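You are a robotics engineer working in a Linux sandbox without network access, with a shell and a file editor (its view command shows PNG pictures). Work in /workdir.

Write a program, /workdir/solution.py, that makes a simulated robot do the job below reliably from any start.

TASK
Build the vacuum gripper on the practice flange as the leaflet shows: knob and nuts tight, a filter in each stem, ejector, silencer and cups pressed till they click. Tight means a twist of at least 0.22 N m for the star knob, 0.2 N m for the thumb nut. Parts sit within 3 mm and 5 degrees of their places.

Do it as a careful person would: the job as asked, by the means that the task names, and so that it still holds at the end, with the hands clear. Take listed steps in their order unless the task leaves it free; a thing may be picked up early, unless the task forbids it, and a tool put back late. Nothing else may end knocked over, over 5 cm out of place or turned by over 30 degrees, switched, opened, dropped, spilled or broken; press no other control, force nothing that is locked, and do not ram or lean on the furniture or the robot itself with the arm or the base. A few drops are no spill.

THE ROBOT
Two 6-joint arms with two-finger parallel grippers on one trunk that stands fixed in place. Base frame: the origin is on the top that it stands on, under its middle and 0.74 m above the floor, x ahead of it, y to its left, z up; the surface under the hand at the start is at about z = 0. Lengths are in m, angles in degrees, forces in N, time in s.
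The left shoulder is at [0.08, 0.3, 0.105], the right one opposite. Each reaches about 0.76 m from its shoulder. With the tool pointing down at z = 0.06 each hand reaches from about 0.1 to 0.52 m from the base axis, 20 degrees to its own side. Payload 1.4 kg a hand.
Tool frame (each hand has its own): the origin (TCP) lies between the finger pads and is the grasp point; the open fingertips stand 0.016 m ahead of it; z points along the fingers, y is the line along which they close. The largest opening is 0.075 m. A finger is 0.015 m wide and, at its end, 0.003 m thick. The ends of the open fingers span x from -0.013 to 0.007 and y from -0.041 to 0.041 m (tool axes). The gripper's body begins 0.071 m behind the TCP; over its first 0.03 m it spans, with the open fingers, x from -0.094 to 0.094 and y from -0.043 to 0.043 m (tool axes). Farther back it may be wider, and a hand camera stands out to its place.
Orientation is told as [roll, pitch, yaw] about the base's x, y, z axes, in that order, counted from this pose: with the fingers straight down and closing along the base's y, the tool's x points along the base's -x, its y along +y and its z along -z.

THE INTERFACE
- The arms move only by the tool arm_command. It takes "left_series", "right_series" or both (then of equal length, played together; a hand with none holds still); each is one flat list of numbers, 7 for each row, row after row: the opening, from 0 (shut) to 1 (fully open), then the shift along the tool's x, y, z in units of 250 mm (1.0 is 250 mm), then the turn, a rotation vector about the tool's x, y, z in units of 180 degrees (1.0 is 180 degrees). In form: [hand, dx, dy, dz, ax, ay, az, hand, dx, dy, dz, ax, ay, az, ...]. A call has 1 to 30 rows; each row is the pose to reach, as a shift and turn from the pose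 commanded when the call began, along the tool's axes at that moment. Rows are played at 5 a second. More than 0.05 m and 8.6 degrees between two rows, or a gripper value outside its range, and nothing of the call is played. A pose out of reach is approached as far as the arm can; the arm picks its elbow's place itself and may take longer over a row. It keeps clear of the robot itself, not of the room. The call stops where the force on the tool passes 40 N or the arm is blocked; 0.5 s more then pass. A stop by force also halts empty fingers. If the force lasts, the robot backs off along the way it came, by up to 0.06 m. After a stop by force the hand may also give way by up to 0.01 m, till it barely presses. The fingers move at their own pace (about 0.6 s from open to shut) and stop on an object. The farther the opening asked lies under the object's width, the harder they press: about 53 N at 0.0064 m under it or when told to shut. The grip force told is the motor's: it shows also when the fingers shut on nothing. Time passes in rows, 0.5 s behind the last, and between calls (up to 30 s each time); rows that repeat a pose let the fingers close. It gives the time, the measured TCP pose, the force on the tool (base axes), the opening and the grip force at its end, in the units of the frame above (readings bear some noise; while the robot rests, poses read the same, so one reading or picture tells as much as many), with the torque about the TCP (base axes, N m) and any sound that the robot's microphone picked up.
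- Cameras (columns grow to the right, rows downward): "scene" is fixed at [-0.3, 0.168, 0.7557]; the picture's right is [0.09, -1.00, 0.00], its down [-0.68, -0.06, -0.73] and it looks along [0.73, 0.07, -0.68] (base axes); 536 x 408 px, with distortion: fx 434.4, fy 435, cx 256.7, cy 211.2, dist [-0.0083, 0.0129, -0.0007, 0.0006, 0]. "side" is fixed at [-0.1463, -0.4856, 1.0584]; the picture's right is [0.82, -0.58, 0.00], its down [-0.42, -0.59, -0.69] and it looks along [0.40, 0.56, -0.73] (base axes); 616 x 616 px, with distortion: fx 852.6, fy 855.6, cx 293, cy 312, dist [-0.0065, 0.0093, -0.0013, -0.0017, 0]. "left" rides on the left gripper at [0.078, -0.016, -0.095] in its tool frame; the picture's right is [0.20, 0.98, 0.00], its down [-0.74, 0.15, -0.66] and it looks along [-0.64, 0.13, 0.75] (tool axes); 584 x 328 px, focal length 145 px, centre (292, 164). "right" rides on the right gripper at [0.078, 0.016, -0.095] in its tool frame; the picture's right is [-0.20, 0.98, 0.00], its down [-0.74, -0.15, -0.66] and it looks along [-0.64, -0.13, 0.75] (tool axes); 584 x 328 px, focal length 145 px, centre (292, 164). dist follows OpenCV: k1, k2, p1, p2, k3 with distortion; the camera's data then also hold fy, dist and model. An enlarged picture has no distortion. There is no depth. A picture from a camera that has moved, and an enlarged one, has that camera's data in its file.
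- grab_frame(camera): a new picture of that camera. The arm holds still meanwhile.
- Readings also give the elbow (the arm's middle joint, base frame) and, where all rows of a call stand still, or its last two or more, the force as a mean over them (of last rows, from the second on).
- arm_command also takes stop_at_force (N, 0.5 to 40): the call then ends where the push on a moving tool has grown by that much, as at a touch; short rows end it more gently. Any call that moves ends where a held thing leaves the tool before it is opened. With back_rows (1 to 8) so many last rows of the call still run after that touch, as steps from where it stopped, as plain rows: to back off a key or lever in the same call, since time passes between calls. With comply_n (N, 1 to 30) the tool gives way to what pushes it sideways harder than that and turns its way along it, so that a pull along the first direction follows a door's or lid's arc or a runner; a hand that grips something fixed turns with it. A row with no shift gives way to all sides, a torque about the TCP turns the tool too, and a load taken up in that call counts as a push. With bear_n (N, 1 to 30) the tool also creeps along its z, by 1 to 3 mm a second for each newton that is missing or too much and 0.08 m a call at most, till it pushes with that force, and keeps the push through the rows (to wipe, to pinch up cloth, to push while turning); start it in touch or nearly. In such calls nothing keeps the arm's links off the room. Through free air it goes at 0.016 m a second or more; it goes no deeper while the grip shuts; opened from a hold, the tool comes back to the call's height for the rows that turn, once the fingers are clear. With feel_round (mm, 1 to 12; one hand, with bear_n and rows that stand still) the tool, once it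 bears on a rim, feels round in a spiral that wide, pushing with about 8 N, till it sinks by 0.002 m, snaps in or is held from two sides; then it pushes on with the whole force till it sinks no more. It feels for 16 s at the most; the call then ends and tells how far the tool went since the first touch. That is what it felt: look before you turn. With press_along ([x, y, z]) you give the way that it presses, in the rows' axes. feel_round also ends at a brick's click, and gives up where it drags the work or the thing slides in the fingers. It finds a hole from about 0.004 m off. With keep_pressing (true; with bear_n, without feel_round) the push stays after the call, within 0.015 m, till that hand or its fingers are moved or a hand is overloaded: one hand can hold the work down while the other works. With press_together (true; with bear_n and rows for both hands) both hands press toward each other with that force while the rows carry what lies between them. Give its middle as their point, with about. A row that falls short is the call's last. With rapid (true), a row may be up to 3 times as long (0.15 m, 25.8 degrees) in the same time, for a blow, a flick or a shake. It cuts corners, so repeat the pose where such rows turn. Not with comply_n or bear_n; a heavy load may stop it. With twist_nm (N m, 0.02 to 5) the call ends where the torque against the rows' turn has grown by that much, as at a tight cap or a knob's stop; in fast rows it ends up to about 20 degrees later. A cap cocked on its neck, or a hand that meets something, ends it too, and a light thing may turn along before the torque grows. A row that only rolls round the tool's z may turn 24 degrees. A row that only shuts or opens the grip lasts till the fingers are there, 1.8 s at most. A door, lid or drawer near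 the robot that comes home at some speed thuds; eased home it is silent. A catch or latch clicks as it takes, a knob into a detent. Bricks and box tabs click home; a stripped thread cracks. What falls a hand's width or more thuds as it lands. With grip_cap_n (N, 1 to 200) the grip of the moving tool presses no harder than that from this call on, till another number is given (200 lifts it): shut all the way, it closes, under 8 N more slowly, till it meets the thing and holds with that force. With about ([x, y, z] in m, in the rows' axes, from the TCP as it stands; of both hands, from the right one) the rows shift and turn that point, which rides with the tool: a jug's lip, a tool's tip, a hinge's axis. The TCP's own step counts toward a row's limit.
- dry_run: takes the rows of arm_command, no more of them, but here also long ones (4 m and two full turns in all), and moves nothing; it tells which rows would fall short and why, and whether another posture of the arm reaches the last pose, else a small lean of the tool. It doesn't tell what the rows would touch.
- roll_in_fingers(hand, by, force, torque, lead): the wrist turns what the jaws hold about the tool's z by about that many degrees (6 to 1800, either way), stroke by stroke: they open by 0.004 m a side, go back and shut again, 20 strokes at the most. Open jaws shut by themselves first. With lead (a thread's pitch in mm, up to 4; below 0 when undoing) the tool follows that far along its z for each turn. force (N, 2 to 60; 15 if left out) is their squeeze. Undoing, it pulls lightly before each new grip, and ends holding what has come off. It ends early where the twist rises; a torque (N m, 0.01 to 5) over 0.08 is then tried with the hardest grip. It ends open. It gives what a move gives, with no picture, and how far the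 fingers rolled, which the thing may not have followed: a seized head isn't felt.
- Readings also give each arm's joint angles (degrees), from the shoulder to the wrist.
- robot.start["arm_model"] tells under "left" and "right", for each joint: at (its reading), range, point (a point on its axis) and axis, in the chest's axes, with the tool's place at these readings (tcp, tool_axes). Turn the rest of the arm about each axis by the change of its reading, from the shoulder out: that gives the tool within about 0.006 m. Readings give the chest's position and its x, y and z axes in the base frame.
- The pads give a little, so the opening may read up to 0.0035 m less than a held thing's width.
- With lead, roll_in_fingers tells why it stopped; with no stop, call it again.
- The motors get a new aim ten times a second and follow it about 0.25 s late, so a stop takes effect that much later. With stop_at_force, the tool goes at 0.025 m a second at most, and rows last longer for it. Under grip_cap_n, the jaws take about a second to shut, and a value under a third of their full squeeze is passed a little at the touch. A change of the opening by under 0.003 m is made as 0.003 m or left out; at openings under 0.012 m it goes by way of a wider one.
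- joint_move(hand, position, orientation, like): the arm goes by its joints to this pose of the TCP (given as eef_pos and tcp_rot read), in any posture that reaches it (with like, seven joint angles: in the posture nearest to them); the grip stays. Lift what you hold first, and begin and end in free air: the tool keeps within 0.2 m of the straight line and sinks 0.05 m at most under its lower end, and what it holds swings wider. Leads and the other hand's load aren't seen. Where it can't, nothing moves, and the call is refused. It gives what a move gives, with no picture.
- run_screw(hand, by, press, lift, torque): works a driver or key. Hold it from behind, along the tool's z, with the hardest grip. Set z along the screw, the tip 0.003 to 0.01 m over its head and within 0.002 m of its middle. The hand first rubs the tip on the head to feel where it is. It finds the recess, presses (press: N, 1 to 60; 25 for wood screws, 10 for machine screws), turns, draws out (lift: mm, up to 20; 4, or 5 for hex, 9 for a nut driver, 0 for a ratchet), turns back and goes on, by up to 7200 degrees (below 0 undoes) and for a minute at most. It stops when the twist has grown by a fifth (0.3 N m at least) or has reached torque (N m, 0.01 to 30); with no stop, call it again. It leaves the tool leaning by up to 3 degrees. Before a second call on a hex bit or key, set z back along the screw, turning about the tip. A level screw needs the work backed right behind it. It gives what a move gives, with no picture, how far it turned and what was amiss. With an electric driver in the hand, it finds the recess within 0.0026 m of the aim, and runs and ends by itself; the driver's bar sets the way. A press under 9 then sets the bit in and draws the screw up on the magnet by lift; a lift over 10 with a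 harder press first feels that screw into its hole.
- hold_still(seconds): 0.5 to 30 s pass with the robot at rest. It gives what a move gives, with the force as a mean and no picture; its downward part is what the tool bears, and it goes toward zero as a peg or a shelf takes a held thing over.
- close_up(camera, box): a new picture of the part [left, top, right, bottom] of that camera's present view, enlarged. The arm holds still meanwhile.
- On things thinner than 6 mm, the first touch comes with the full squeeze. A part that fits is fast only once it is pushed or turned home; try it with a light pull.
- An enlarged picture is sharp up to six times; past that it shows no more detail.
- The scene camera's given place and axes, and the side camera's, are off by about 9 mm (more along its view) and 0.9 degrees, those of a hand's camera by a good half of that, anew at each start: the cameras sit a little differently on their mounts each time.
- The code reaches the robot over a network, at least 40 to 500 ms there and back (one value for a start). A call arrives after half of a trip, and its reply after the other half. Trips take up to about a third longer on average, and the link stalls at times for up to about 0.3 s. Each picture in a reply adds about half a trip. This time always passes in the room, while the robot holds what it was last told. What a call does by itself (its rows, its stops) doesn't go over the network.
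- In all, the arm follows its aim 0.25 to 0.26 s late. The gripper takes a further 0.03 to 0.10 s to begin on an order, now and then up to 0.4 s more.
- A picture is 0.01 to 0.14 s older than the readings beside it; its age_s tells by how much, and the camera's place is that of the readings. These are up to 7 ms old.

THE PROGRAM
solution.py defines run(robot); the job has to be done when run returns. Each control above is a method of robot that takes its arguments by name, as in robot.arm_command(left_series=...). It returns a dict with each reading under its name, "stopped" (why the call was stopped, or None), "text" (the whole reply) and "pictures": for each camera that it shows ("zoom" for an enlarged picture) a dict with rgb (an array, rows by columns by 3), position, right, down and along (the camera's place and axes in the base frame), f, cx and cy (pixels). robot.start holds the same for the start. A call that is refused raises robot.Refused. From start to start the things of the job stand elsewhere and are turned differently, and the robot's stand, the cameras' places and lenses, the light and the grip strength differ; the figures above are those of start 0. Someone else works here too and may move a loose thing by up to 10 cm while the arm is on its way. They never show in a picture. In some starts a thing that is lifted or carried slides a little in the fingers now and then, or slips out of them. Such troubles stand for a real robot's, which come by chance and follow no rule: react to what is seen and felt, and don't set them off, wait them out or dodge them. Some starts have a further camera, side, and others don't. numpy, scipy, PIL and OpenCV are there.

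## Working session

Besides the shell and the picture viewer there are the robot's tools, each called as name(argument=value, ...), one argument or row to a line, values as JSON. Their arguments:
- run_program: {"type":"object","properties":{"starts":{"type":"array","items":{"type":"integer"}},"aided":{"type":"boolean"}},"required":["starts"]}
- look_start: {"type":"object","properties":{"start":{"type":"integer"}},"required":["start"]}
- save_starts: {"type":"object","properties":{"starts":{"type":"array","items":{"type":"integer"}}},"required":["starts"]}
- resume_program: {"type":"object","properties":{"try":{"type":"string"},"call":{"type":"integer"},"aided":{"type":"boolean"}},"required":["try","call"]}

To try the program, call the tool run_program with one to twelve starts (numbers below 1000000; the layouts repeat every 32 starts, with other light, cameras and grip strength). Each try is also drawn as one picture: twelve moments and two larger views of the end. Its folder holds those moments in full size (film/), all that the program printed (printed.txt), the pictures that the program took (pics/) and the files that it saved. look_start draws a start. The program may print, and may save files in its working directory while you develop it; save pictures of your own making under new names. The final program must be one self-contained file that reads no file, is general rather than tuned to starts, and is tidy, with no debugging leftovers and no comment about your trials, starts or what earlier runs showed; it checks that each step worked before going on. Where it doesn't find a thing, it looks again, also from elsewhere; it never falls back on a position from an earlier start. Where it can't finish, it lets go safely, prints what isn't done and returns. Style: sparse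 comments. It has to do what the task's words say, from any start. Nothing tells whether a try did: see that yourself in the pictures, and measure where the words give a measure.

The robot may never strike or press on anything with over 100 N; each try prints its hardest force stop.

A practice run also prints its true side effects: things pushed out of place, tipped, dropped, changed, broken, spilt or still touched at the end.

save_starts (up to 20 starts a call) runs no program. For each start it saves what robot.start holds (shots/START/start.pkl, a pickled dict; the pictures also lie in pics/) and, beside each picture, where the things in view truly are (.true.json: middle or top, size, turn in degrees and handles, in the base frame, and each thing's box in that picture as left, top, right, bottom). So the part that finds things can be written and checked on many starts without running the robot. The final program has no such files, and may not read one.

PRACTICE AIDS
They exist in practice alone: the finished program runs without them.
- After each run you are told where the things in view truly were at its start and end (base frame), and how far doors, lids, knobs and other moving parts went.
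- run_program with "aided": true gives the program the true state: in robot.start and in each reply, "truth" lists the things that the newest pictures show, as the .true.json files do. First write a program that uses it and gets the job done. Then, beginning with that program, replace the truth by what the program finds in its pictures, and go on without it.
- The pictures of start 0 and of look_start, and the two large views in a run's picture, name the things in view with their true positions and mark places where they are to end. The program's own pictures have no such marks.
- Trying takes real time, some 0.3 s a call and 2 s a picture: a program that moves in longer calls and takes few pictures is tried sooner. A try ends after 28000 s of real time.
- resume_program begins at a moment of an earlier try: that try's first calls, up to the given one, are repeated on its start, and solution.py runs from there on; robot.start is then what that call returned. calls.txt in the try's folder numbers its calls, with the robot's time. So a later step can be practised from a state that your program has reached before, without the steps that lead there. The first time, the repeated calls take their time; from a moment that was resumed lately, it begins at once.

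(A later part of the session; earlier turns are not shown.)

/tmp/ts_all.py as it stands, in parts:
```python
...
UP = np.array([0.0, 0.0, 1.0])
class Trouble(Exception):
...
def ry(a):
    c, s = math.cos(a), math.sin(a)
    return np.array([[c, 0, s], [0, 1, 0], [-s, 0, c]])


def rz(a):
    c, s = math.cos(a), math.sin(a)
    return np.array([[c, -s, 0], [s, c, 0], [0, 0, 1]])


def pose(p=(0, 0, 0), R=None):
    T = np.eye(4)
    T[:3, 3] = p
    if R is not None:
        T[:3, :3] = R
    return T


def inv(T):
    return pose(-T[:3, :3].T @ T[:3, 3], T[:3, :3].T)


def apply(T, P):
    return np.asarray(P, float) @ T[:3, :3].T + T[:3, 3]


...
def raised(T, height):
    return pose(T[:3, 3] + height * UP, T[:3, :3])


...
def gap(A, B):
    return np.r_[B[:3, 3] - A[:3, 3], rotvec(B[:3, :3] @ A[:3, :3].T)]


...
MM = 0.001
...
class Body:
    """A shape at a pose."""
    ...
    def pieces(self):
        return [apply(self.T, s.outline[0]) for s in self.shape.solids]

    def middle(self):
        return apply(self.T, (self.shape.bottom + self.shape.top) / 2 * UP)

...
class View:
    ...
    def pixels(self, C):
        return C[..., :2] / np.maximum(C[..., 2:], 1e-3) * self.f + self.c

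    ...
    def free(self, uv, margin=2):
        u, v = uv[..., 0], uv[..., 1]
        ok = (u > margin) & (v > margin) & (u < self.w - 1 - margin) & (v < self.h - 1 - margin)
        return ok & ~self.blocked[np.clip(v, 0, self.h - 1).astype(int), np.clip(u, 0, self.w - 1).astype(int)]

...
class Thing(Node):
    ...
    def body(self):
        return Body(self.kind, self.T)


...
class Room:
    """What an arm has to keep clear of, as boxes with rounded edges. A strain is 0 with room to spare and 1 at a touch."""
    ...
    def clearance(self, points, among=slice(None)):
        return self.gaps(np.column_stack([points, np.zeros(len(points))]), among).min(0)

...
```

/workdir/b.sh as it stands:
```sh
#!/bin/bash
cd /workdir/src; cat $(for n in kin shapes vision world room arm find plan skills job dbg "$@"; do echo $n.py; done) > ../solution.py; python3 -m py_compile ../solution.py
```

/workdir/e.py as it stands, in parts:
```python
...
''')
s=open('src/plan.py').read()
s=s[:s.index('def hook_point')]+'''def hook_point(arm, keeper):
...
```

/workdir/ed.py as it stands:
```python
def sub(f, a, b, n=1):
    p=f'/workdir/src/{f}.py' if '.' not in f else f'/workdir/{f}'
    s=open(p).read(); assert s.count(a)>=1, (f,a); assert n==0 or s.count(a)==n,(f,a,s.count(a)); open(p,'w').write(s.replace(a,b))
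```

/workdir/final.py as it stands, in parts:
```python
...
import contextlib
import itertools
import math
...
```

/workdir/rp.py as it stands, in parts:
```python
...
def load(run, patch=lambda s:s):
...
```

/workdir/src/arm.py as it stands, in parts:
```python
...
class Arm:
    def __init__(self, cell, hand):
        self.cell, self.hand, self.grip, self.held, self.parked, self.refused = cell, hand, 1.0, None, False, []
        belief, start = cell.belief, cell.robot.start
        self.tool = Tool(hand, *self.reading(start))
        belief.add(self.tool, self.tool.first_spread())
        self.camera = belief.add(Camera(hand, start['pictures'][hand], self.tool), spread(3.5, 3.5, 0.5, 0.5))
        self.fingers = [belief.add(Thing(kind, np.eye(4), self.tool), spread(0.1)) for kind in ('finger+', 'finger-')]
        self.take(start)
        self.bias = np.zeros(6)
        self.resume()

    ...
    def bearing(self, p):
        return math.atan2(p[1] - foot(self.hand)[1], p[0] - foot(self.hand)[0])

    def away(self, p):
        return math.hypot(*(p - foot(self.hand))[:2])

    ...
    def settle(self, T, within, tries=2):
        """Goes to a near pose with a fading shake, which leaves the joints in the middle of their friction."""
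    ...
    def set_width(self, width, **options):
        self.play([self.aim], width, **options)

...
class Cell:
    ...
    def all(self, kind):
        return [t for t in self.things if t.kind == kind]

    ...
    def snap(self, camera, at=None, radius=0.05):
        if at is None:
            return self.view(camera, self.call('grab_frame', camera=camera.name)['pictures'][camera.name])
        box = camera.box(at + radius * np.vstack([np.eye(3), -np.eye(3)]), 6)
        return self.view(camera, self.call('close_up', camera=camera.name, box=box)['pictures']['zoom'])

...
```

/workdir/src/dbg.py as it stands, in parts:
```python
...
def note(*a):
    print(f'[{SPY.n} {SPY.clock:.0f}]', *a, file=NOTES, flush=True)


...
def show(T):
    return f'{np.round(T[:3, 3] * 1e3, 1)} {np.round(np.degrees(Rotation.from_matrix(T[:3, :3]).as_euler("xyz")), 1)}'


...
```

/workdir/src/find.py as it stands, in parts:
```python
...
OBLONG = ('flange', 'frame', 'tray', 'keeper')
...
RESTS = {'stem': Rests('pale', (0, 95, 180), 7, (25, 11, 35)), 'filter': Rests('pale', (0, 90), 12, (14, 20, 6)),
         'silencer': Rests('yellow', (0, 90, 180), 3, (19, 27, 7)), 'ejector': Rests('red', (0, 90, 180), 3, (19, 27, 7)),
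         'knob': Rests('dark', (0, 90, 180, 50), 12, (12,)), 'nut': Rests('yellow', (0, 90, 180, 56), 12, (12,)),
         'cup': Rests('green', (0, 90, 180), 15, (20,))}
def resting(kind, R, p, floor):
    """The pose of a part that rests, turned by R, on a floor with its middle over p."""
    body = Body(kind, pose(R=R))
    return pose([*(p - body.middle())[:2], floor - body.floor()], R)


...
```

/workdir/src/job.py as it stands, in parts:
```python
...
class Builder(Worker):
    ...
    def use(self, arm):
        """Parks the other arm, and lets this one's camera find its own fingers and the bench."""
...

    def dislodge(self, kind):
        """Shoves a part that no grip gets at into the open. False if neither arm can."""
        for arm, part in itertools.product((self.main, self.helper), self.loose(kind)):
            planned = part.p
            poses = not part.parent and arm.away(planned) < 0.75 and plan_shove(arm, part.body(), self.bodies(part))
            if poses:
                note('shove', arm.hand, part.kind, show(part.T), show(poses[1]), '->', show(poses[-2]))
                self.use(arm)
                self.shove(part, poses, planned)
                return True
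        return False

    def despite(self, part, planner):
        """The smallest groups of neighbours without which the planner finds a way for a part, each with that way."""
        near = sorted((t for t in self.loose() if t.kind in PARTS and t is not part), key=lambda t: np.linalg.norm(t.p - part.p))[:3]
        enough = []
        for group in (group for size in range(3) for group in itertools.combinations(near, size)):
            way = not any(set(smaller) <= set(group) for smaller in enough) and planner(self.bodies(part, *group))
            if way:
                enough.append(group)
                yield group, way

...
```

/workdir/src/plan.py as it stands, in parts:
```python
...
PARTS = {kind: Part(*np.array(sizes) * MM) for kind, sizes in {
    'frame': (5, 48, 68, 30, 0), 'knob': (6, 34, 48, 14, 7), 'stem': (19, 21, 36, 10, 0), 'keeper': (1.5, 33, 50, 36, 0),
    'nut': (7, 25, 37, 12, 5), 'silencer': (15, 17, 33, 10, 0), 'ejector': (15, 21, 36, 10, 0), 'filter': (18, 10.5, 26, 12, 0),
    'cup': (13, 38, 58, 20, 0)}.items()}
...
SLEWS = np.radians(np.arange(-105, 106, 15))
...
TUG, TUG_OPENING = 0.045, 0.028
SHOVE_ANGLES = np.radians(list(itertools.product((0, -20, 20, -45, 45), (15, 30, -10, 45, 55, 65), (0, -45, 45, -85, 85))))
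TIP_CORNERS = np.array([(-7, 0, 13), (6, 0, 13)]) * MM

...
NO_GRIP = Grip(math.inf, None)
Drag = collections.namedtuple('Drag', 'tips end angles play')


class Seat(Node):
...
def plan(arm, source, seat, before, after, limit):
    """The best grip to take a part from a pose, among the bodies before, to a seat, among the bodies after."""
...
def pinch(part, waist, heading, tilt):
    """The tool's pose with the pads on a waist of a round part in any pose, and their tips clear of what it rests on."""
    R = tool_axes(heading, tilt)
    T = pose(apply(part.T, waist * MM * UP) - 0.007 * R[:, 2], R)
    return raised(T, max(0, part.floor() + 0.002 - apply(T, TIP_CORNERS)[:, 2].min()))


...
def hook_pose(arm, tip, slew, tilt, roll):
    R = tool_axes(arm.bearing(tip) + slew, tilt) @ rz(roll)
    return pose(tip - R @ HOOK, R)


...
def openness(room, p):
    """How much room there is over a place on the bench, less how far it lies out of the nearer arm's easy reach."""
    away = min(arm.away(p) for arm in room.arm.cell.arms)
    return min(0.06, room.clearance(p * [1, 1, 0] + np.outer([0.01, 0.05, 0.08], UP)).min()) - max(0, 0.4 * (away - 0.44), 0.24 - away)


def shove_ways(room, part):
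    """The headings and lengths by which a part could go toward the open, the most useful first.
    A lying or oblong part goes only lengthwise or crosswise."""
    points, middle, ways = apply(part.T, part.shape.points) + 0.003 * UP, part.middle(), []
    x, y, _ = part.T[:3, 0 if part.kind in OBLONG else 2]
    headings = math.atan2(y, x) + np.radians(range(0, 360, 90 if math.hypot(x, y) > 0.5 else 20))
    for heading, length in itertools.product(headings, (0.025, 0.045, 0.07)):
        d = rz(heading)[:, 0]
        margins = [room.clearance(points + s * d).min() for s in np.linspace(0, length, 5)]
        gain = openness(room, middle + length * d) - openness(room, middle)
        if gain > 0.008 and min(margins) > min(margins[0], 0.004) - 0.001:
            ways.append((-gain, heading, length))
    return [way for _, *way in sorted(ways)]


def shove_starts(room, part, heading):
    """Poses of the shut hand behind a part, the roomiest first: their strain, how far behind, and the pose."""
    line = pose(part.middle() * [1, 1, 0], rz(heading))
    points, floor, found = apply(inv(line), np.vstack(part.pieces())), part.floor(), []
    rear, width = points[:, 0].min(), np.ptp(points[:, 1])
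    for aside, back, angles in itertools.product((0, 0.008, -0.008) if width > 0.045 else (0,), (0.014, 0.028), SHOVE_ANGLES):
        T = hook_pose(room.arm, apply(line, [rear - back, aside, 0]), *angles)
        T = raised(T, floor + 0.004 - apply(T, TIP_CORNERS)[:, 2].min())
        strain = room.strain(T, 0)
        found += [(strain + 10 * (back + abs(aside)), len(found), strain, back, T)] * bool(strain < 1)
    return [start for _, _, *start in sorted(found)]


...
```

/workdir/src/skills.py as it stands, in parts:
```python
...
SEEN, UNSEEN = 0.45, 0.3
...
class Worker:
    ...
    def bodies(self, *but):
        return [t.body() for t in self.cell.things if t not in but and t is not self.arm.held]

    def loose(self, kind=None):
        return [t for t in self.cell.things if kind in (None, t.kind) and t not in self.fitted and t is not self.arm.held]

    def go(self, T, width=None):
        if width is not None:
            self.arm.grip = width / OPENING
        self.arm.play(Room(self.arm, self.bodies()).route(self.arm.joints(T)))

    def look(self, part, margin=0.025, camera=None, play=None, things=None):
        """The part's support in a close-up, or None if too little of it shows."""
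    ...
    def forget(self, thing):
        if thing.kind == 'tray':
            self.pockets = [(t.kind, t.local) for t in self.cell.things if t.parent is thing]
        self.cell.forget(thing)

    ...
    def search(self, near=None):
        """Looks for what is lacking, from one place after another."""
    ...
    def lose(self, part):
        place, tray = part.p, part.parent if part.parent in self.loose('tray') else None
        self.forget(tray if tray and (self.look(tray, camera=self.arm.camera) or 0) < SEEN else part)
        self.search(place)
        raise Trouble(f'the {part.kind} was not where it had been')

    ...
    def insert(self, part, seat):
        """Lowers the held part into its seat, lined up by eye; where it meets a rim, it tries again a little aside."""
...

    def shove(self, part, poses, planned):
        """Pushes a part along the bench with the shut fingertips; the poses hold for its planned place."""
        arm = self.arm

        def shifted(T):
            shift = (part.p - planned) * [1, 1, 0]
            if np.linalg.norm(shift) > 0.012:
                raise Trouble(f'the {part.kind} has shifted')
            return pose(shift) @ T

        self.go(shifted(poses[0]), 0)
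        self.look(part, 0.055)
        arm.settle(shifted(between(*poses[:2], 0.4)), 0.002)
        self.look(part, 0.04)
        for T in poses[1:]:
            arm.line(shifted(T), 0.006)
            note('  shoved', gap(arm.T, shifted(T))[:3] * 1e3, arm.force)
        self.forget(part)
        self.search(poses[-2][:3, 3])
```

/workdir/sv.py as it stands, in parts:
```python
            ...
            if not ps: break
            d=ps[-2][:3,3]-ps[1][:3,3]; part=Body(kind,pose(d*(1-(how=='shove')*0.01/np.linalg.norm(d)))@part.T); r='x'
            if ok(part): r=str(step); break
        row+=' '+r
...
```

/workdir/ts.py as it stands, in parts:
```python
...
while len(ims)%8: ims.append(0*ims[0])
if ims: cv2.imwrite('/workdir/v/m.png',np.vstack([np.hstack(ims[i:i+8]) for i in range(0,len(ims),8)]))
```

resume_program(
  try="065_start189",
  call=360,
)

```text
start 189: the program ran to its end; ended at 786 s after 44 calls; force stops 0; side effects: none; picture: runs/067_start189/film.png
truly, at the start (base frame, m): gripper frame middle [0.543, 0.462, 0.02], turned -160.0 degrees; cup stem middle [0.454, 0.022, 0.029], turned -142.0 degrees; filter middle [0.423, 0.062, 0.016], turned -142.0 degrees; cup stem middle [0.416, -0.007, 0.029], turned -142.0 degrees; filter middle [0.385, 0.032, 0.016], turned -142.0 degrees; cup stem middle [0.378, -0.037, 0.029], turned -142.0 degrees; filter middle [0.347, 0.002, 0.016], turned -142.0 degrees; cup stem middle [0.34, -0.067, 0.029], turned -142.0 degrees; filter middle [0.309, -0.027, 0.016], turned -142.0 degrees; keeper plate middle [0.663, 0.348, 0.016], turned -23.0 degrees; keeper plate middle [0.729, 0.32, 0.016], turned -23.0 degrees; star knob middle [0.244, 0.278, 0.008], turned -116.0 degrees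; suction cup middle [0.345, 0.194, 0.018], turned -145.0 degrees; suction cup middle [0.326, 0.114, 0.018], turned -114.0 degrees; suction cup middle [0.149, 0.122, 0.018], turned -106.0 degrees; suction cup middle [0.202, 0.018, 0.018], turned -164.0 degrees
truly, at the end (base frame, m): gripper frame middle [0.451, 0.26, 0.062], turned -135.0 degrees; cup stem middle [0.425, 0.163, 0.073], turned -126.0 degrees; filter middle [0.423, 0.062, 0.016], turned -142.0 degrees; cup stem middle [0.477, 0.356, 0.073], turned -95.0 degrees; filter middle [0.385, 0.032, 0.016], turned -142.0 degrees; cup stem middle [0.455, 0.15, 0.013], turned -101.0 degrees; filter middle [0.347, 0.002, 0.016], turned -142.0 degrees; cup stem middle [0.548, 0.286, 0.073], turned -91.0 degrees; filter middle [0.309, -0.027, 0.016], turned -142.0 degrees; keeper plate middle [0.368, 0.333, 0.004], turned -72.0 degrees; keeper plate middle [0.367, 0.557, 0.004], turned -50.0 degrees; star knob middle [0.451, 0.26, 0.066], turned -94.0 degrees; suction cup middle [0.237, 0.47, 0.018], turned -81.0 degrees; suction cup middle [0.326, 0.114, 0.018], turned -114.0 degrees; suction cup middle [0.149, 0.122, 0.018], turned -106.0 degrees; suction cup middle [0.202, 0.018, 0.018], turned -164.0 degrees
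hoose(seat)
  File "solution.py", line 2394, in choose
    if not any(self.bring_near(t, seat) for t in parts) and not self.dislodge(seat.kind):
                                                                ~~~~~~~~~~~~~^^^^^^^^^^^
  File "solution.py", line 2415, in dislodge
    self.shove(part, poses, planned)
    ~~~~~~~~~~^^^^^^^^^^^^^^^^^^^^^^
  File "solution.py", line 2245, in shove
    self.search(poses[-2][:3, 3])
    ~~~~~~~~~~~^^^^^^^^^^^^^^^^^^
  File "solution.py", line 1993, in search
    self.scan(camera, p)
    ~~~~~~~~~^^^^^^^^^^^
  File "solution.py", line 1958, in scan
    self.follow(lead)
    ~~~~~~~~~~~^^^^^^
  File "solution.py", line 1972, in follow
    self.overlook(lead.middle(), lead.middle()[2] + 0.08, lead)
    ~~~~~~~~~~~~~^^^^^^^^^^^^^^^^^^^^^^^^^^^^^^^^^^^^^^^^^^^^^^
  File "solution.py", line 1912, in overlook
    share = arm.would_see(T, target, self.bodies()) if target else 1
            ~~~~~~~~~~~~~^^^^^^^^^^^^^^^^^^^^^^^^^^
  File "solution.py", line 1054, in would_see
    return ((depth > 0.98) & lens.free(lens.pixels(apply(inv(eye), points)), 15)).mean()
                             ~~~~~~~~~^^^^^^^^^^^^^^^^^^^^^^^^^^^^^^^^^^^^^^^^^^
  File "solution.py", line 405, in free
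    return ok & ~self.blocked[np.clip(v, 0, self.h - 1).astype(int), np.clip(u, 0, self.w - 1).astype(int)]
                 ~~~~~~~~~~~~^^^^^^^^^^^^^^^^^^^^^^^^^^^^^^^^^^^^^^^^^^^^^^^^^^^^^^^^^^^^^^^^^^^^^^^^^^^^^^
TypeError: 'NoneType' object is not subscriptable

calls 404 real 91 cpu 43
```

```bash
cd /workdir && python3 - <<'E'
import sys; sys.path.insert(0,'/workdir')
from ed import sub
sub('arm',"""        return ((depth > 0.98) & lens.free(lens.pixels(apply(inv(eye), points)), 15)).mean()
""","""        framed = (np.abs(lens.pixels(apply(inv(eye), points)) - lens.c) < lens.c - 15).all(1)
        return (framed & (depth > 0.98)).mean()
""")
E
./b.sh r; grep -v "candidate\|route\|   look\|stroke \|loosened\|slid\|  at " runs/067_start189/notes.txt | head -40 | cut -c1-220
```

```text
[360 0] ===== stem 5 real 0 cpu 1
[371 708] shove left stem [410.9 126.7  14.8] [180.   85.2 -90.5] [379.8 132.3  17.2] [165.1   1.3  87.6] -> [458.8 131.6  17.2] [165.1   1.3  87.6]
[385 752]   shoved [0.62 0.37 0.19] [ 0.3  0.5 -0.5]
[386 754]   shoved [-0.52 -1.06 -0.7 ] [-1.3 -0.2 -0.5]
[387 755]   shoved [ 0.2  -0.72 -0.06] [-0.6  0.8 -0.4]
[388 757]   shoved [ 1.32 -1.18 -1.03] [-1.5  0.3  0.2]
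[389 759]   shoved [ 2.53  0.66 -2.07] [-1.1 -1.   0. ]
[390 760]   shoved [ 3.4   1.06 -0.62] [-1.2 -0.2 -0.2]
[391 762]   shoved [ 1.19  0.78 -0.14] [-0.5 -0.6 -0.4]
[392 765]   shoved [-1.02  0.31 -1.31] [-0.6  0.6  0.2]
[394 770] leaflet left 0.40 [  2. 290.   0.] [0. 0. 0.]
[395 770]    patch stem [448. -10.  15.] 0.14
[395 770]    patch stem [568. 288.  15.] 0.11
[395 770]    patch stem [542.  82.  15.] 0.11
[395 770]    patch stem [482.  24.  15.] 0.10
[396 770]      guess 0.01/128 -86 [434.44  12.13  39.  ] lean 180 yaw 0
[396 770]      guess 0.01/128 -76 [434.44  12.13  39.  ] lean 180 yaw 0
[396 770]      guess 0.01/128 -76 [441.2    1.1   27.03] lean 95 yaw -60
[397 770]      guess 0.00/43 -26 [574.12 294.38  25.  ] lean 180 yaw 0
[397 770]      guess 0.00/67 -40 [574.12 294.38  25.  ] lean 0 yaw 0
[398 770]      guess 0.44/151 -37 [562.99  48.3   14.39] lean 97 yaw -81
[398 770]      guess 0.46/150 -21 [564.62  47.71  13.04] lean 95 yaw -83
[398 770]      guess 0.42/146 -27 [565.52  40.31  13.14] lean 95 yaw 32
[399 770]      guess 0.43/138 -34 [502.27 -15.61  11.88] lean 94 yaw -85
[399 770]      guess 0.44/100 -16 [489.68 -17.77  13.06] lean 95 yaw -51
[399 770]      guess 0.41/113 -22 [494.26 -16.01  12.99] lean 95 yaw -64
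[400 770] leaflet side 0.50 [  4. 292.   0.] [0. 0. 0.]
[401 770] gone keeper [329.3 391.3   0.2] [  0.  -0. 108.]
[402 770] found keeper side [366.8 328.7   7.6] [  0.1  -0.4 108.1]
[403 770]    patch stem [470. 144.  15.] 0.15
[404 770]      guess 0.73/124 7 [454.69 148.43  14.25] lean 95 yaw 175
[404 770]      guess 0.74/121 17 [455.01 148.98  13.07] lean 95 yaw 175
[404 770]      guess 0.32/82 -23 [449.93 154.88  13.06] lean 96 yaw 45
```

resume_program(
  try="065_start189",
  call=360,
)

```text
start 189: the program ran to its end; ended at 1196 s after 201 calls; force stops 0; side effects: none; picture: runs/068_start189/film.png
truly, at the start (base frame, m): gripper frame middle [0.543, 0.462, 0.02], turned -160.0 degrees; cup stem middle [0.454, 0.022, 0.029], turned -142.0 degrees; filter middle [0.423, 0.062, 0.016], turned -142.0 degrees; cup stem middle [0.416, -0.007, 0.029], turned -142.0 degrees; filter middle [0.385, 0.032, 0.016], turned -142.0 degrees; cup stem middle [0.378, -0.037, 0.029], turned -142.0 degrees; filter middle [0.347, 0.002, 0.016], turned -142.0 degrees; cup stem middle [0.34, -0.067, 0.029], turned -142.0 degrees; filter middle [0.309, -0.027, 0.016], turned -142.0 degrees; keeper plate middle [0.663, 0.348, 0.016], turned -23.0 degrees; keeper plate middle [0.729, 0.32, 0.016], turned -23.0 degrees; star knob middle [0.244, 0.278, 0.008], turned -116.0 degrees; suction cup middle [0.345, 0.194, 0.018], turned -145.0 degrees; suction cup middle [0.326, 0.114, 0.018], turned -114.0 degrees; suction cup middle [0.149, 0.122, 0.018], turned -106.0 degrees; suction cup middle [0.202, 0.018, 0.018], turned -164.0 degrees
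truly, at the end (base frame, m): gripper frame middle [0.451, 0.26, 0.062], turned -135.0 degrees; cup stem middle [0.425, 0.163, 0.073], turned -126.0 degrees; filter middle [0.423, 0.062, 0.016], turned -142.0 degrees; cup stem middle [0.477, 0.356, 0.073], turned -95.0 degrees; filter middle [0.385, 0.032, 0.016], turned -142.0 degrees; cup stem middle [0.454, 0.152, 0.013], turned -96.0 degrees; filter middle [0.347, 0.002, 0.016], turned -142.0 degrees; cup stem middle [0.548, 0.286, 0.073], turned -91.0 degrees; filter middle [0.309, -0.027, 0.016], turned -142.0 degrees; keeper plate middle [0.368, 0.333, 0.004], turned -72.0 degrees; keeper plate middle [0.367, 0.557, 0.004], turned -50.0 degrees; star knob middle [0.451, 0.26, 0.066], turned -94.0 degrees; suction cup middle [0.237, 0.47, 0.018], turned -81.0 degrees; suction cup middle [0.326, 0.114, 0.018], turned -114.0 degrees; suction cup middle [0.149, 0.122, 0.018], turned -106.0 degrees; suction cup middle [0.202, 0.018, 0.018], turned -164.0 degrees
stem: no stem can be brought to its place
stem: no stem can be brought to its place
stem: no stem can be brought to its place
stem: no stem can be brought to its place
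stem: no stem can be brought to its place
Traceback (most recent call last):
  File "solution.py", line 2669, in run
    main(SPY)
    ~~~~^^^^^
  File "solution.py", line 2686, in main
    b.build(); print('built')
    ~~~~~~~^^
  File "solution.py", line 2550, in build
    self.fill(seat)
    ~~~~~~~~~^^^^^^
  File "solution.py", line 2509, in fill
    part = self.choose(seat)
  File "solution.py", line 2378, in choose
    self.use(self.main)
    ~~~~~~~~^^^^^^^^^^^
  File "solution.py", line 2311, in use
    arm.set_width(width)
    ~~~~~~~~~~~~~^^^^^^^
  File "solution.py", line 1128, in set_width
    self.play([self.aim], width, **options)
    ~~~~~~~~~^^^^^^^^^^^^^^^^^^^^^^^^^^^^^^
  File "solution.py", line 1079, in play
    reply = self.cell.call('arm_command', **{self.hand + '_series': [round(float(v), 6) for v in series]}, **options)
  File "solution.py", line 1187, in call
    reply = getattr(self.robot, name)(**arguments)
  File "solution.py", line 2600, in call
    if self.n > BUDGET[0]: raise Spent()
                           ^^^^^^^^^^^^^
<run_path>.Spent

calls 561 real 443 cpu 243
```

```bash
cd /workdir && grep -v "candidate\|route\|   look\|stroke \|loosened\|slid\|  at \|guess\|patch\|leaflet" runs/068_start189/notes.txt | head -30 | cut -c1-220; rm -f v/*.png; cat > /tmp/a.py <<'E'
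import pickle,cv2,numpy as np
L={n:(nm,a,r) for n,nm,a,r in pickle.load(open('/workdir/runs/068_start189/log.pkl','rb'))}
ims=[]
ns=[n for n in range(380,412) if L[n][0]=='close_up']
for n in ns[:2]+ns[-4:]:
    p=list(L[n][2]['pictures'].values())[0]; im=cv2.imdecode(p['rgb'],1)[:,:,::-1]
    s=328/im.shape[0]; im=cv2.resize(im,None,fx=s,fy=s); c=np.zeros((328,584,3),np.uint8); c[:,:im.shape[1]]=im[:328,:584]
    cv2.putText(c,f"{n} {L[n][1]['camera']}",(4,16),0,0.6,(0,0,255),2); ims.append(c)
cv2.imwrite('/workdir/v/m.png',np.vstack([np.hstack(ims[i:i+2]) for i in range(0,6,2)]))
E
python3 /tmp/a.py
```

```text
[360 0] ===== stem 5 real 0 cpu 1
[371 708] shove left stem [410.8 126.8  14.9] [180.   85.2 -90.5] [379.7 132.4  17.3] [165.1   1.3  87.6] -> [458.7 131.7  17.3] [165.1   1.3  87.6]
[385 752]   shoved [0.91 0.29 0.39] [0.7 1.  0.1]
[386 754]   shoved [ 0.11 -1.22 -0.59] [-1.3 -0.1 -0.6]
[387 755]   shoved [ 0.55 -0.68  0.45] [-1.8  0.  -0.5]
[388 757]   shoved [ 1.71 -1.41 -1.22] [-1.8  0.3 -0.3]
[389 759]   shoved [ 3.14  0.82 -1.85] [-0.5  0.7  0.1]
[390 760]   shoved [ 2.63  1.25 -0.99] [-0.6  0.5 -1.1]
[391 762]   shoved [ 6.51  1.15 -2.26] [-1.3  0.3  0. ]
[392 765]   shoved [-1.38 -0.32 -0.89] [-0.7  0.2 -0.2]
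[401 770] gone keeper [329.3 391.4   0.1] [  0.  -0. 108.]
[402 770] found keeper side [366.7 328.8   7.6] [  0.1  -0.4 108.1]
[404 770]   overlook 36 -0.00 0.81 [473.8  90.3  93.1] [180.   20.  159.3]
[407 790] found stray stem [469.  150.7  13.9] [179.7  86.3  -2.9]
[423 848]   overlook 1 0.94 0.94 [414.7 105.8  93.4] [-180.    35.  -131.2]
[426 856] found stray stem [469.1 150.5  14.7] [179.9  85.4  -3. ]
[426 856] TROUBLE no stem can be brought to its place
[454 933]   overlook 1 0.94 0.94 [414.9 106.1  93.3] [-180.    35.  -131.2]
[457 940] found stray stem [469.2 150.6  14.8] [180.   85.2  -3.2]
[457 940] TROUBLE no stem can be brought to its place
[485 1005]   overlook 1 0.94 0.94 [414.8 106.2  93.4] [-180.    35.  -131.1]
[488 1011] found stray stem [469.1 150.6  14.8] [-179.3   85.4   -2.3]
[488 1011] TROUBLE no stem can be brought to its place
[517 1079]   overlook 1 0.94 0.94 [414.9 106.2  93.4] [-180.    35.  -131.1]
[520 1088] found stray stem [469.2 150.5  14.7] [-179.3   85.5   -2.1]
[520 1088] TROUBLE no stem can be brought to its place
[549 1166]   overlook 1 0.94 0.94 [414.9 106.   93.3] [-180.    35.  -131.2]
[552 1176] found stray stem [469.1 150.5  14.7] [-179.1   85.4   -2. ]
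[552 1176] TROUBLE no stem can be brought to its place
```

View /workdir/v/m.png

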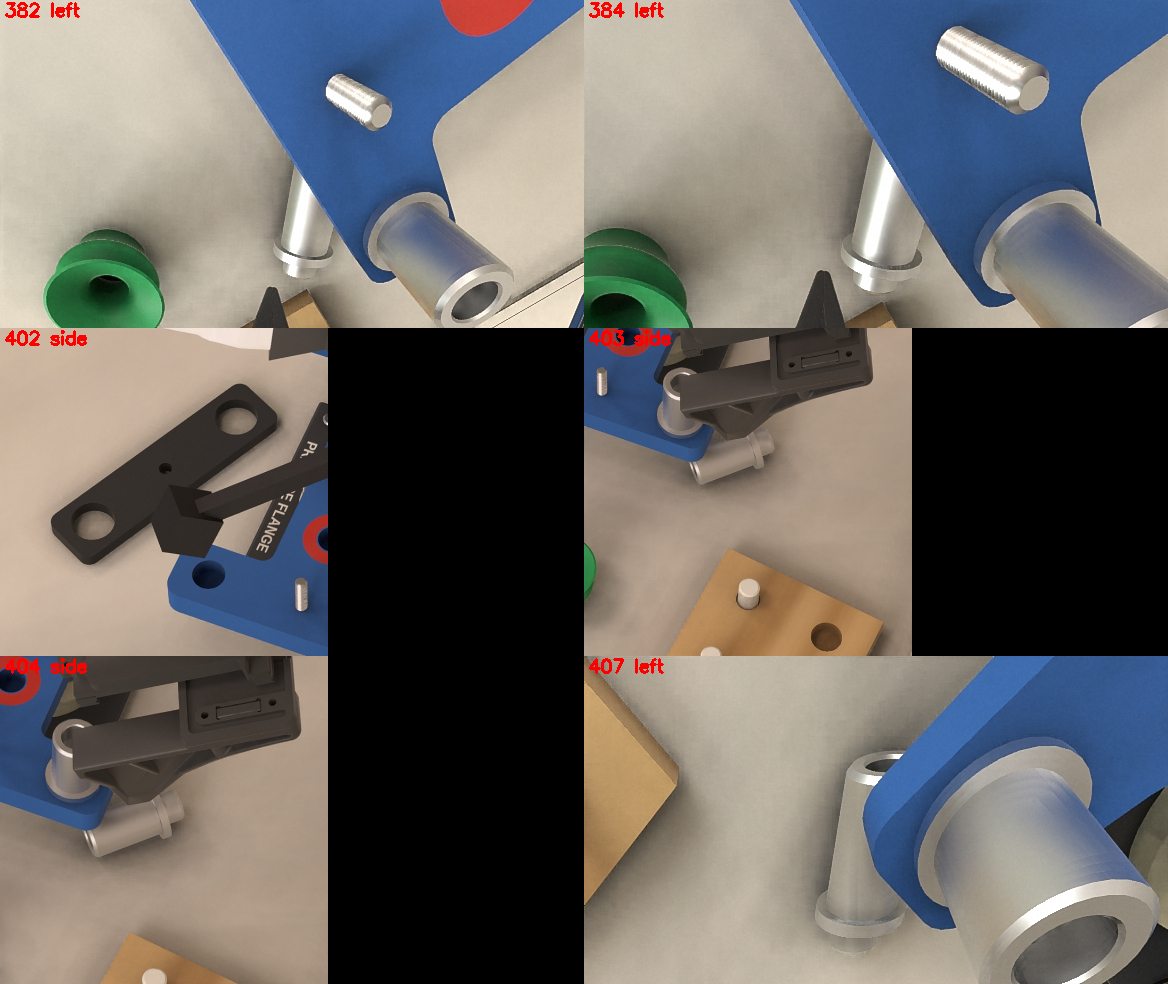

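```bash
cd /workdir && python3 - <<'E'
import sys; sys.path.insert(0,'/workdir')
from ed import sub
s=open('src/plan.py').read()
s=s[:s.index('def shove_starts')]+'''def pinching_starts(room, part, heading):
    """Poses of the open hand around a round part, wherever it sticks out."""
    x, y, z = part.T[:3, 2]
    headings = room.arm.bearing(part.middle()) + SLEWS if abs(z) > 0.99 else math.atan2(y, x) + np.array([0, math.pi])
    waists = np.linspace(part.shape.bottom / MM + 4, part.shape.top / MM - 4, 5) if part.kind in RESTS else ()
    for waist, heading, tilt in itertools.product(waists, headings, SLIDING_TILTS):
        yield pinch(part, waist, heading, tilt), 0.0, 0.0


def pushing_starts(room, part, heading):
    """Poses of the shut hand behind a part, each with how far behind and aside."""
    line = pose(part.middle() * [1, 1, 0], rz(heading))
    points, floor = apply(inv(line), np.vstack(part.pieces())), part.floor()
    rear, width = points[:, 0].min(), np.ptp(points[:, 1])
    for aside, back, angles in itertools.product((0, 0.008, -0.008) if width > 0.045 else (0,), (0.014, 0.028), SHOVE_ANGLES):
        T = hook_pose(room.arm, apply(line, [rear - back, aside, 0]), *angles)
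        yield raised(T, floor + 0.004 - apply(T, TIP_CORNERS)[:, 2].min()), back, aside


def plan_shove(arm, part, bodies, opening):
    """The hand's poses for shoving a part toward the open, from over the start till it is drawn off; or None."""
    room, around, starts = Room(arm, bodies), Room(arm, bodies + [part]), {}
    for heading, length in shove_ways(room, part, opening):
        key = opening or heading
        if key not in starts:
            found = [(around.strain(T, opening), back, aside, T) for T, back, aside in (pinching_starts if opening else pushing_starts)(around, part, heading)]
            starts[key] = sorted((f for f in found if f[0] < 1), key=lambda f: f[0] + 10 * (f[1] + abs(f[2])))
        for limit, (strain, back, _, T) in itertools.product((0.5, 0.85), starts[key]):
            path = [pose(s * rz(heading)[:, 0]) @ T for s in np.linspace(0, length + 0.7 * back, 7)]
            if strain < limit and all(room.strain(U, opening) < limit for U in path[:0:-1]):
                for off in (0.05 * UP, 0.015 * UP - 0.05 * T[:3, 2]):
                    if all(around.strain(pose(s * off) @ U, opening) < limit for s in (0.3, 0.6, 1) for U in (T, path[-1])):
                        return [pose(off) @ T, *path, pose(off) @ path[-1]]
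    return None
'''
open('src/plan.py','w').write(s)
sub('plan', "TIP_CORNERS =", "SLIDING_TILTS = np.radians(range(-54, 55, 9))\nTIP_CORNERS =")
sub('plan', "def shove_ways(room, part):", "def shove_ways(room, part, pinched):")
sub('plan', "90 if math.hypot(x, y) > 0.5 else 20", "90 if math.hypot(x, y) > 0.5 and not pinched else 20")
E
cat > /tmp/a.py <<'E'
import sys
sys.argv=['ts.py','065_start189','none']; exec(open('/workdir/ts.py').read())
b=g['restore']('065_start189',360)
part=b.loose('stem')[0]
for T in (part.T, pose([.469,.1507,.0145],Rotation.from_euler('xyz',[180,85.3,-3],degrees=True).as_matrix()), resting('stem',rz(math.radians(138))@ry(math.radians(95)),np.array([.452,.155,0]),0)):
  for op in (0.036,0):
    for a in b.cell.arms:
        for o in b.cell.arms: o.parked=False
        t=time.time(); ps=plan_shove(a,Body('stem',T),b.bodies(part),op); print(op,a.hand,'%.1f'%(time.time()-t), ps and [show(p) for p in (ps[0],ps[1],ps[-2])])
E
python3 /tmp/a.py
```

```text
0.036 left 0.4 ['[411.  130.8  71.5] [180.    0.   89.5]', '[411.  130.8  21.5] [180.    0.   89.5]', '[479.8 118.1  21.5] [180.    0.   89.5]']
0.036 right 0.2 ['[410.9 116.3  71. ] [-180.    36.   -90.5]', '[410.9 116.3  21. ] [-180.    36.   -90.5]', '[381.7  82.   21. ] [-180.    36.   -90.5]']
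0 left 2.0 ['[379.9 131.9  67.2] [165.1   1.3  87.6]', '[379.9 131.9  17.2] [165.1   1.3  87.6]', '[459.6 131.3  17.2] [165.1   1.3  87.6]']
0 right 0.6 ['[379.2 128.7  66.1] [150.1   2.5 127.6]', '[379.2 128.7  16.1] [150.1   2.5 127.6]', '[459.  128.   16.1] [150.1   2.5 127.6]']
0.036 left 0.2 ['[463.4 151.   71. ] [180.   9. 177.]', '[463.4 151.   21. ] [180.   9. 177.]', '[496.3 120.3  21. ] [180.   9. 177.]']
0.036 right 0.1 None
0 left 1.4 None
0 right 0.7 None
0.036 left 0.2 ['[466.7 141.7  71.8] [180.   9. 138.]', '[466.7 141.7  21.8] [180.   9. 138.]', '[509.5 155.6  21.8] [180.   9. 138.]']
0.036 right 0.1 None
0 left 1.3 None
0 right 0.6 ['[484.  171.9  64.9] [ 134.7   35.4 -171.7]', '[484.  171.9  14.9] [ 134.7   35.4 -171.7]', '[440.8 123.9  14.9] [ 134.7   35.4 -171.7]']
```

```bash
cd /workdir && python3 - <<'E'
import sys; sys.path.insert(0,'/workdir')
from ed import sub
s=open('src/plan.py').read()
s=s[:s.index('def shove_ways')]+'''def shove_ways(room, part, pinched):
    """The headings and lengths by which a part could slide toward the open, the most useful first.
    Unless it is pinched, a lying or oblong part goes only lengthwise or crosswise."""
    points, middle, ways = apply(part.T, part.shape.points) + 0.003 * UP, part.middle(), []
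    x, y, _ = part.T[:3, 0 if part.kind in OBLONG else 2]
    headings = math.atan2(y, x) + np.radians(range(0, 360, 20 if pinched or math.hypot(x, y) < 0.5 else 90))
    for heading, length in itertools.product(headings, (0.025, 0.045, 0.07)):
        d = rz(heading)[:, 0]
        margins = [room.clearance(points + s * d).min() for s in np.linspace(0, length, 5)]
        gain = openness(room, middle + length * d) - openness(room, middle)
        if gain > 0.008 and min(margins) > min(margins[0], 0.004) - 0.001:
            ways.append((-gain, heading, length))
    return [way for _, *way in sorted(ways)]


def end_pinches(arm, part):
    """Poses of the hand around a round part, anywhere along it."""
    x, y, z = part.T[:3, 2]
    headings = arm.bearing(part.middle()) + SLEWS if abs(z) > 0.99 else math.atan2(y, x) + np.array([0, math.pi])
    waists = np.linspace(part.shape.bottom / MM + 4, part.shape.top / MM - 4, 5) if part.kind in RESTS else ()
    return [pinch(part, *choice) for choice in itertools.product(waists, headings, PINCH_TILTS)]


def pushes(arm, part, heading):
    """Poses of the shut hand behind a part."""
    line, floor = pose(part.middle() * [1, 1, 0], rz(heading)), part.floor()
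    rear = apply(inv(line), np.vstack(part.pieces()))[:, 0].min()
    poses = [hook_pose(arm, apply(line, [rear - RUN_UP, 0, 0]), *angles) for angles in PUSH_ANGLES]
    return [raised(T, floor + 0.004 - apply(T, TIP_CORNERS)[:, 2].min()) for T in poses]


def plan_shove(arm, part, bodies, pinched):
    """How a part can be slid toward the open, pinched or else ahead of the shut fingers; or None."""
    room, around, opening = Room(arm, bodies), Room(arm, bodies + [part]), PARTS[part.kind].opening * pinched

    @functools.cache
    def starts(heading):
        poses = end_pinches(arm, part) if pinched else pushes(arm, part, heading)
        return sorted((around.strain(T, opening), k, T) for k, T in enumerate(poses))

    for heading, length in shove_ways(room, part, pinched):
        way = (length if pinched else length + RUN_UP / 2) * rz(heading)[:, 0]
        for limit, (strain, _, T) in itertools.product((0.5, 0.85), starts(pinched or heading)):
            if strain < limit and all(room.strain(pose(s * way) @ T, opening) < limit for s in np.linspace(1, 0.15, 6)):
                for off in (0.05 * UP, 0.015 * UP - 0.05 * T[:3, 2]):
                    if all(around.strain(pose(s * off + end) @ T, opening) < limit for s in (0.3, 0.6, 1) for end in (0, way)):
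                        return Shove(T, way, off, opening, part.T[:3, 3])
    return None
'''
s=s.replace("SLIDING_TILTS = np.radians(range(-54, 55, 9))","PINCH_TILTS, RUN_UP = np.radians(range(-54, 55, 9)), 0.018").replace("SHOVE_ANGLES =","PUSH_ANGLES =")
s=s.replace("Drag = collections.namedtuple('Drag', 'tips end angles play')\n","Drag = collections.namedtuple('Drag', 'tips end angles play')\nShove = collections.namedtuple('Shove', 'start way off opening place')\n")
open('src/plan.py','w').write(s)
sub('kin',"import itertools","import functools\nimport itertools")
s=open('src/skills.py').read()
s=s[:s.index('    def shove(')]+'''    def shove(self, part, move):
        """Slides a part along the bench, pinched or ahead of the shut fingers, and finds it again."""
        arm = self.arm

        def at(offset):
            shift = (part.p - move.place) * [1, 1, 0]
            if np.linalg.norm(shift) > 0.012:
                raise Trouble(f'the {part.kind} has shifted')
            return pose(shift + offset) @ move.start

        self.go(at(move.off), move.opening)
        support = self.look(part, 0.055)
        if support is not None and support < UNSEEN:
            self.lose(part)
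        arm.settle(at(0.6 * move.off), 0.002)
        self.look(part, 0.04)
        arm.line(at(0), 0.006)
        arm.set_width(0, grip_cap_n=15)
        note('  pinched', arm.width, gap(arm.T, at(0))[:3] * 1e3, arm.force)
        with contextlib.suppress(Trouble):
            arm.line(at(move.way), 0.005)
        note('  shoved', arm.width, gap(arm.T, at(move.way))[:3] * 1e3, arm.force)
        arm.set_width(move.opening)
        arm.line(at(move.way + move.off))
        self.forget(part)
        self.search(part.p + move.way)
'''
open('src/skills.py','w').write(s)
s=open('src/job.py').read()
i,j=s.index('    def dislodge'),s.index('    def despite')
s=s[:i]+'''    def dislodge(self, kind):
        """Slides a part that cannot be lifted from where it lies into the open. False if neither arm can."""
        for pinched, arm, part in itertools.product((True, False), (self.main, self.helper), self.loose(kind)):
            move = not part.parent and arm.away(part.p) < 0.75 and plan_shove(arm, part.body(), self.bodies(part), pinched)
            if move:
                note('shove', arm.hand, pinched, part.kind, show(part.T), show(move.start), move.way * 1e3)
                self.use(arm)
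                self.shove(part, move)
                return True
        return False

'''+s[j:]
open('src/job.py','w').write(s)
s=open('sv.py').read()
s=s.replace("""            for a in b.cell.arms:
                ps=ps or a.away(p)<0.75 and g['plan_'+how](a,part,base)""","""            for pinched,a in itertools.product((True,False),b.cell.arms):
                ps=ps or a.away(p)<0.75 and plan_shove(a,part,base,pinched)""").replace("d=ps[-2][:3,3]-ps[1][:3,3]","d=ps.way").replace("(1-(how=='shove')*0.01/np.linalg.norm(d))","(1-(not ps.opening)*0.018/np.linalg.norm(d))").replace("r=str(step)","r=str(step) if ps.opening else 'abc'[step-1]")
open('sv.py','w').write(s)
E
./b.sh r; (timeout 570 python3 sv.py stem 95 shove > /tmp/s1.txt 2>&1 & timeout 570 python3 sv.py nut 0 shove > /tmp/s2.txt 2>&1; wait); cat /tmp/s1.txt /tmp/s2.txt
```

```text
 0.15  X X a . b . . . . . . # # # #
 0.12  1 . b X X X X X X . . # # # #
 0.09  X . a X X X . a . . . . # # #
 0.06  X X X x X X # # # # 1 . . . .
 0.03  x X X X X # # # # # 1 1 . . .
 0.00  a a . X X # # # # # 2 a . . .
-0.03  b 2 . X X # # # # # 1 a . . .
-0.06  . . . a 1 # # # # 1 1 . . . .
-0.09  . . . . 1 . 1 . . . 1 . . . .
-0.12  . . . . . . . . . . . . . . .
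-0.15  . . . . . . . . . . . . . . .
-0.18  . . . . . . . . . . . . . . .
stem 95 54.435405254364014
 0.15  a 1 . . . . . . . . . . # # #
 0.12  1 . . . . . . . . . . . # # #
 0.09  . . . a . . . . . . . . # # #
 0.06  . . . x X # # # # # a . . . .
 0.03  . . . x X # # # # # a . . . .
 0.00  . . . 2 X # # # # # b . . . .
-0.03  . . . . X # # # # # a . . . .
-0.06  . . . . 1 # # # # # a . . . .
-0.09  . . . . . . . . . . . . . . .
-0.12  . . . . . . . . . . . . . . .
-0.15  . . . . . . . . . . . . . . .
-0.18  . . . . . . . . . . . . . . .
nut 0 92.59171628952026
```

resume_program(
  try="065_start189",
  call=360,
)

```text
start 189: the program ran to its end; ended at 1100 s after 201 calls; force stops 0; side effects: vg keeper1 is still touched; picture: runs/069_start189/film.png
truly, at the start (base frame, m): gripper frame middle [0.543, 0.462, 0.02], turned -160.0 degrees; cup stem middle [0.454, 0.022, 0.029], turned -142.0 degrees; filter middle [0.423, 0.062, 0.016], turned -142.0 degrees; cup stem middle [0.416, -0.007, 0.029], turned -142.0 degrees; filter middle [0.385, 0.032, 0.016], turned -142.0 degrees; cup stem middle [0.378, -0.037, 0.029], turned -142.0 degrees; filter middle [0.347, 0.002, 0.016], turned -142.0 degrees; cup stem middle [0.34, -0.067, 0.029], turned -142.0 degrees; filter middle [0.309, -0.027, 0.016], turned -142.0 degrees; keeper plate middle [0.663, 0.348, 0.016], turned -23.0 degrees; keeper plate middle [0.729, 0.32, 0.016], turned -23.0 degrees; star knob middle [0.244, 0.278, 0.008], turned -116.0 degrees; suction cup middle [0.345, 0.194, 0.018], turned -145.0 degrees; suction cup middle [0.326, 0.114, 0.018], turned -114.0 degrees; suction cup middle [0.149, 0.122, 0.018], turned -106.0 degrees; suction cup middle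 [0.202, 0.018, 0.018], turned -164.0 degrees
truly, at the end (base frame, m): gripper frame middle [0.451, 0.26, 0.062], turned -135.0 degrees; cup stem middle [0.425, 0.163, 0.073], turned -126.0 degrees; filter middle [0.423, 0.062, 0.016], turned -142.0 degrees; filter middle [0.385, 0.032, 0.016], turned -142.0 degrees; cup stem middle [0.355, 0.234, 0.073], turned 60.0 degrees; filter middle [0.347, 0.002, 0.016], turned -142.0 degrees; cup stem middle [0.548, 0.286, 0.073], turned -90.0 degrees; filter middle [0.309, -0.027, 0.016], turned -142.0 degrees; keeper plate middle [0.513, 0.322, 0.066], turned -135.0 degrees; keeper plate middle [0.389, 0.198, 0.091], turned -135.0 degrees; star knob middle [0.451, 0.26, 0.066], turned -94.0 degrees; suction cup middle [0.237, 0.47, 0.018], turned -81.0 degrees; suction cup middle [0.326, 0.114, 0.018], turned -114.0 degrees; suction cup middle [0.149, 0.122, 0.018], turned -106.0 degrees; suction cup middle [0.202, 0.018, 0.018], turned -164.0 degrees; thumb nut middle [0.223, 0.15, 0.008], turned -133.0 degrees
stem: the arm stopped (stopped in row 18 (left hand): the held thing left the tool; the commanded pose is now the measured one)
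keeper: the arm stopped (stopped in row 4 (left hand): the held thing left the tool; the commanded pose is now the measured one)
keeper: the keeper was not where it had been
Traceback (most recent call last):
  File "solution.py", line 2685, in run
    main(SPY)
    ~~~~^^^^^
  File "solution.py", line 2702, in main
    b.build(); print('built')
    ~~~~~~~^^
  File "solution.py", line 2566, in build
    self.fill(seat)
    ~~~~~~~~~^^^^^^
  File "solution.py", line 2527, in fill
    self.move(part, seat)
    ~~~~~~~~~^^^^^^^^^^^^
  File "solution.py", line 2347, in move
    self.insert(part, seat)
    ~~~~~~~~~~~^^^^^^^^^^^^
  File "solution.py", line 2076, in insert
    arm.line(over(rest - 0.005, aside), 0.003)
    ~~~~~~~~^^^^^^^^^^^^^^^^^^^^^^^^^^^^^^^^^^
  File "solution.py", line 1113, in line
    self.play([q + lead for q in path + path[-1:]])
    ~~~~~~~~~^^^^^^^^^^^^^^^^^^^^^^^^^^^^^^^^^^^^^^
  File "solution.py", line 1080, in play
    reply = self.cell.call('arm_command', **{self.hand + '_series': [round(float(v), 6) for v in series]}, **options)
  File "solution.py", line 1188, in call
    reply = getattr(self.robot, name)(**arguments)
  File "solution.py", line 2616, in call
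    if self.n > BUDGET[0]: raise Spent()
                           ^^^^^^^^^^^^^
<run_path>.Spent

calls 561 real 477 cpu 106
```

```bash
cd /workdir && grep -v "candidate\|route\|   look\|stroke \|loosened\|slid\|  at \|guess\|patch\|leaflet" runs/069_start189/notes.txt | head -60 | cut -c1-220; ./b.sh e
```

```text
[360 0] ===== stem 5 real 0 cpu 1
[371 711] shove left True stem [410.7 126.6  14.8] [180.   85.2 -90.5] [410.8 131.1  21.4] [180.    0.   89.5] [ 68.83 -12.75   0.  ]
[386 749]   pinched 0.027 [ 0.64 -0.75  2.15] [ 0.5 -0.5 -0.5]
[387 753]   shoved 0.027 [-0.14 -0.06  0.14] [-1.7  0.2 -1. ]
[393 760]   overlook 1 0.73 0.73 [462.2 135.5  93.4] [180.   20.  157.8]
[396 765] found stray stem [480.3 113.1  14.8] [180.   85.1 -91.4]
[396 765] turn stem [480.3 113.1  14.8] [180.   85.1 -91.4] -> [487.5 455.3  14.3] [180.   85.1  20. ] lean 95 -> 95 tool [480.9 138.   19.7] [180.    0.   88.6] [464.  446.8  19.2] [ 180.    0. -160.] 0.06
[401 793] take stem [-0.1   1.3  -0.29] [ 0.9 -1.   0.2]
[402 794] took stem 0.0205 [-23.8  -0.    5.3] [  -0.   -84.9 -180. ]
[405 797] lifted [-25.1   0.    5.3] [   0.3  -85.1 -180. ] [0.1 0.1 0.3]
[416 814]   overlook 1 0.98 0.98 [453.6 441.8  93.1] [-180.     5.  -160.2]
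[419 820] found stray stem [486.6 453.7  14.3] [179.7  85.3  19.7]
[419 820] turn stem [486.6 453.7  14.3] [179.7  85.3  19.7] -> [472.3 451.7  10.7] [  0.    6.7 -55. ] lean 95 -> 7 tool [458.9 443.7  17.7] [-180.   40. -160.] [471.  453.6  40.3] [180. -48. -55.] 0.62
[424 841] take stem [0.24 0.15 0.05] [-0.1 -0.2 -0.1]
[425 843] took stem 0.0205 [-20.8  -0.   21.7] [-180.   -54.5   -0. ]
[428 846] lifted [-20.4   0.   21.7] [-179.9  -54.3   -0. ] [-0.1  0.1 -1.3]
[429 851] STOP None stopped in row 18 (left hand): the held thing left the tool; the commanded pose is now the measured one
[429 851] TROUBLE the arm stopped (stopped in row 18 (left hand): the held thing left the tool; the commanded pose is now the measured one)
[437 860]   overlook 1 0.98 0.98 [419.3 394.4  93.3] [-180.     5.  -165.3]
[440 867] found stray stem [450.6 408.6  14.6] [-179.9   85.1   36.9]
[440 867] turn stem [450.6 408.6  14.6] [-179.9   85.1   36.9] -> [472.2 451.8  10.8] [ -0.    6.9 -55. ] lean 95 -> 7 tool [426.7 390.7  17.3] [-180.    46.  -143.2] [471.2 453.2  40.8] [180. -42. -55.] 0.01
[445 890] take stem [0.43 0.41 0.96] [ 0.7 -0.1  1.7]
[446 892] took stem 0.0209 [-20.5  -0.   22.8] [180. -49.   0.]
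[449 895] lifted [-20.1   0.1  22.5] [179.6 -48.5   0. ] [ 0.2 -0.2 -1.4]
[460 914]   overlook 1 0.98 0.98 [453.6 443.2 105. ] [-180.    5. -160.]
[463 922] found stray stem [472.5 450.   10. ] [0. 0. 0.]
[468 930] take stem [1.14 0.58 0.67] [1.2 0.9 0.2]
[469 932] took stem 0.0209 [ 4.2 -0.  31.7] [ 174.5  -14.7 -159.3]
[472 935] lifted [ 4.   0.1 32.1] [ 174.5  -14.7 -159.3] [ 0.5 -0.1 -0.3]
[481 957]   over 0.014755136733156031
[487 965] inspect stem 0.97 [-0.2 -0.2  0.5] [  0.1  -0.2 102.7]
[487 965] ===== keeper 6 real 350 cpu 94
[494 980] take keeper [-1.04  0.71 -1.08] [0.3 0.  0.1]
[495 982] took keeper 0.0328 [ 2.8  0.  17.6] [-157.9    0.    90. ]
[497 985] STOP None stopped in row 4 (left hand): the held thing left the tool; the commanded pose is now the measured one
[497 985] TROUBLE the arm stopped (stopped in row 4 (left hand): the held thing left the tool; the commanded pose is now the measured one)
[503 991] found keeper left [366.1 555.1   2.1] [  0.2   0.2 128.4]
[509 1000] found keeper left [367.8 333.5   1.3] [  0.2   0.1 108. ]
[509 1000] TROUBLE the keeper was not where it had been
[517 1014] take keeper [0.82 0.4  0.34] [ 0.8 -0.4  0.5]
[518 1015] took keeper 0.0328 [ 2.6  0.  17. ] [-147.   -0.   90.]
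[521 1019] lifted [ 2.5  0.  17.3] [-147.1    0.1   89.8] [-0.4 -0.4 -1. ]
[532 1042]   over 0.04013048919864587
[538 1052] inspect keeper 0.89 [-0.4 -0.3 -0.1] [  -0.1   -0.  -179.7]
[538 1052] ===== keeper 7 real 435 cpu 102
[545 1068] take keeper [ 0.29 -0.63 -0.36] [-0.6 -1.6 -0.2]
[546 1070] took keeper 0.0328 [ 1.6 -0.  16.5] [-163.8   -0.    90. ]
[549 1073] lifted [ 1.3 -0.  16.7] [-163.8   -0.2   90.1] [-0.5  0.4 -0.7]
[560 1097]   over 0.04107182798109187
```

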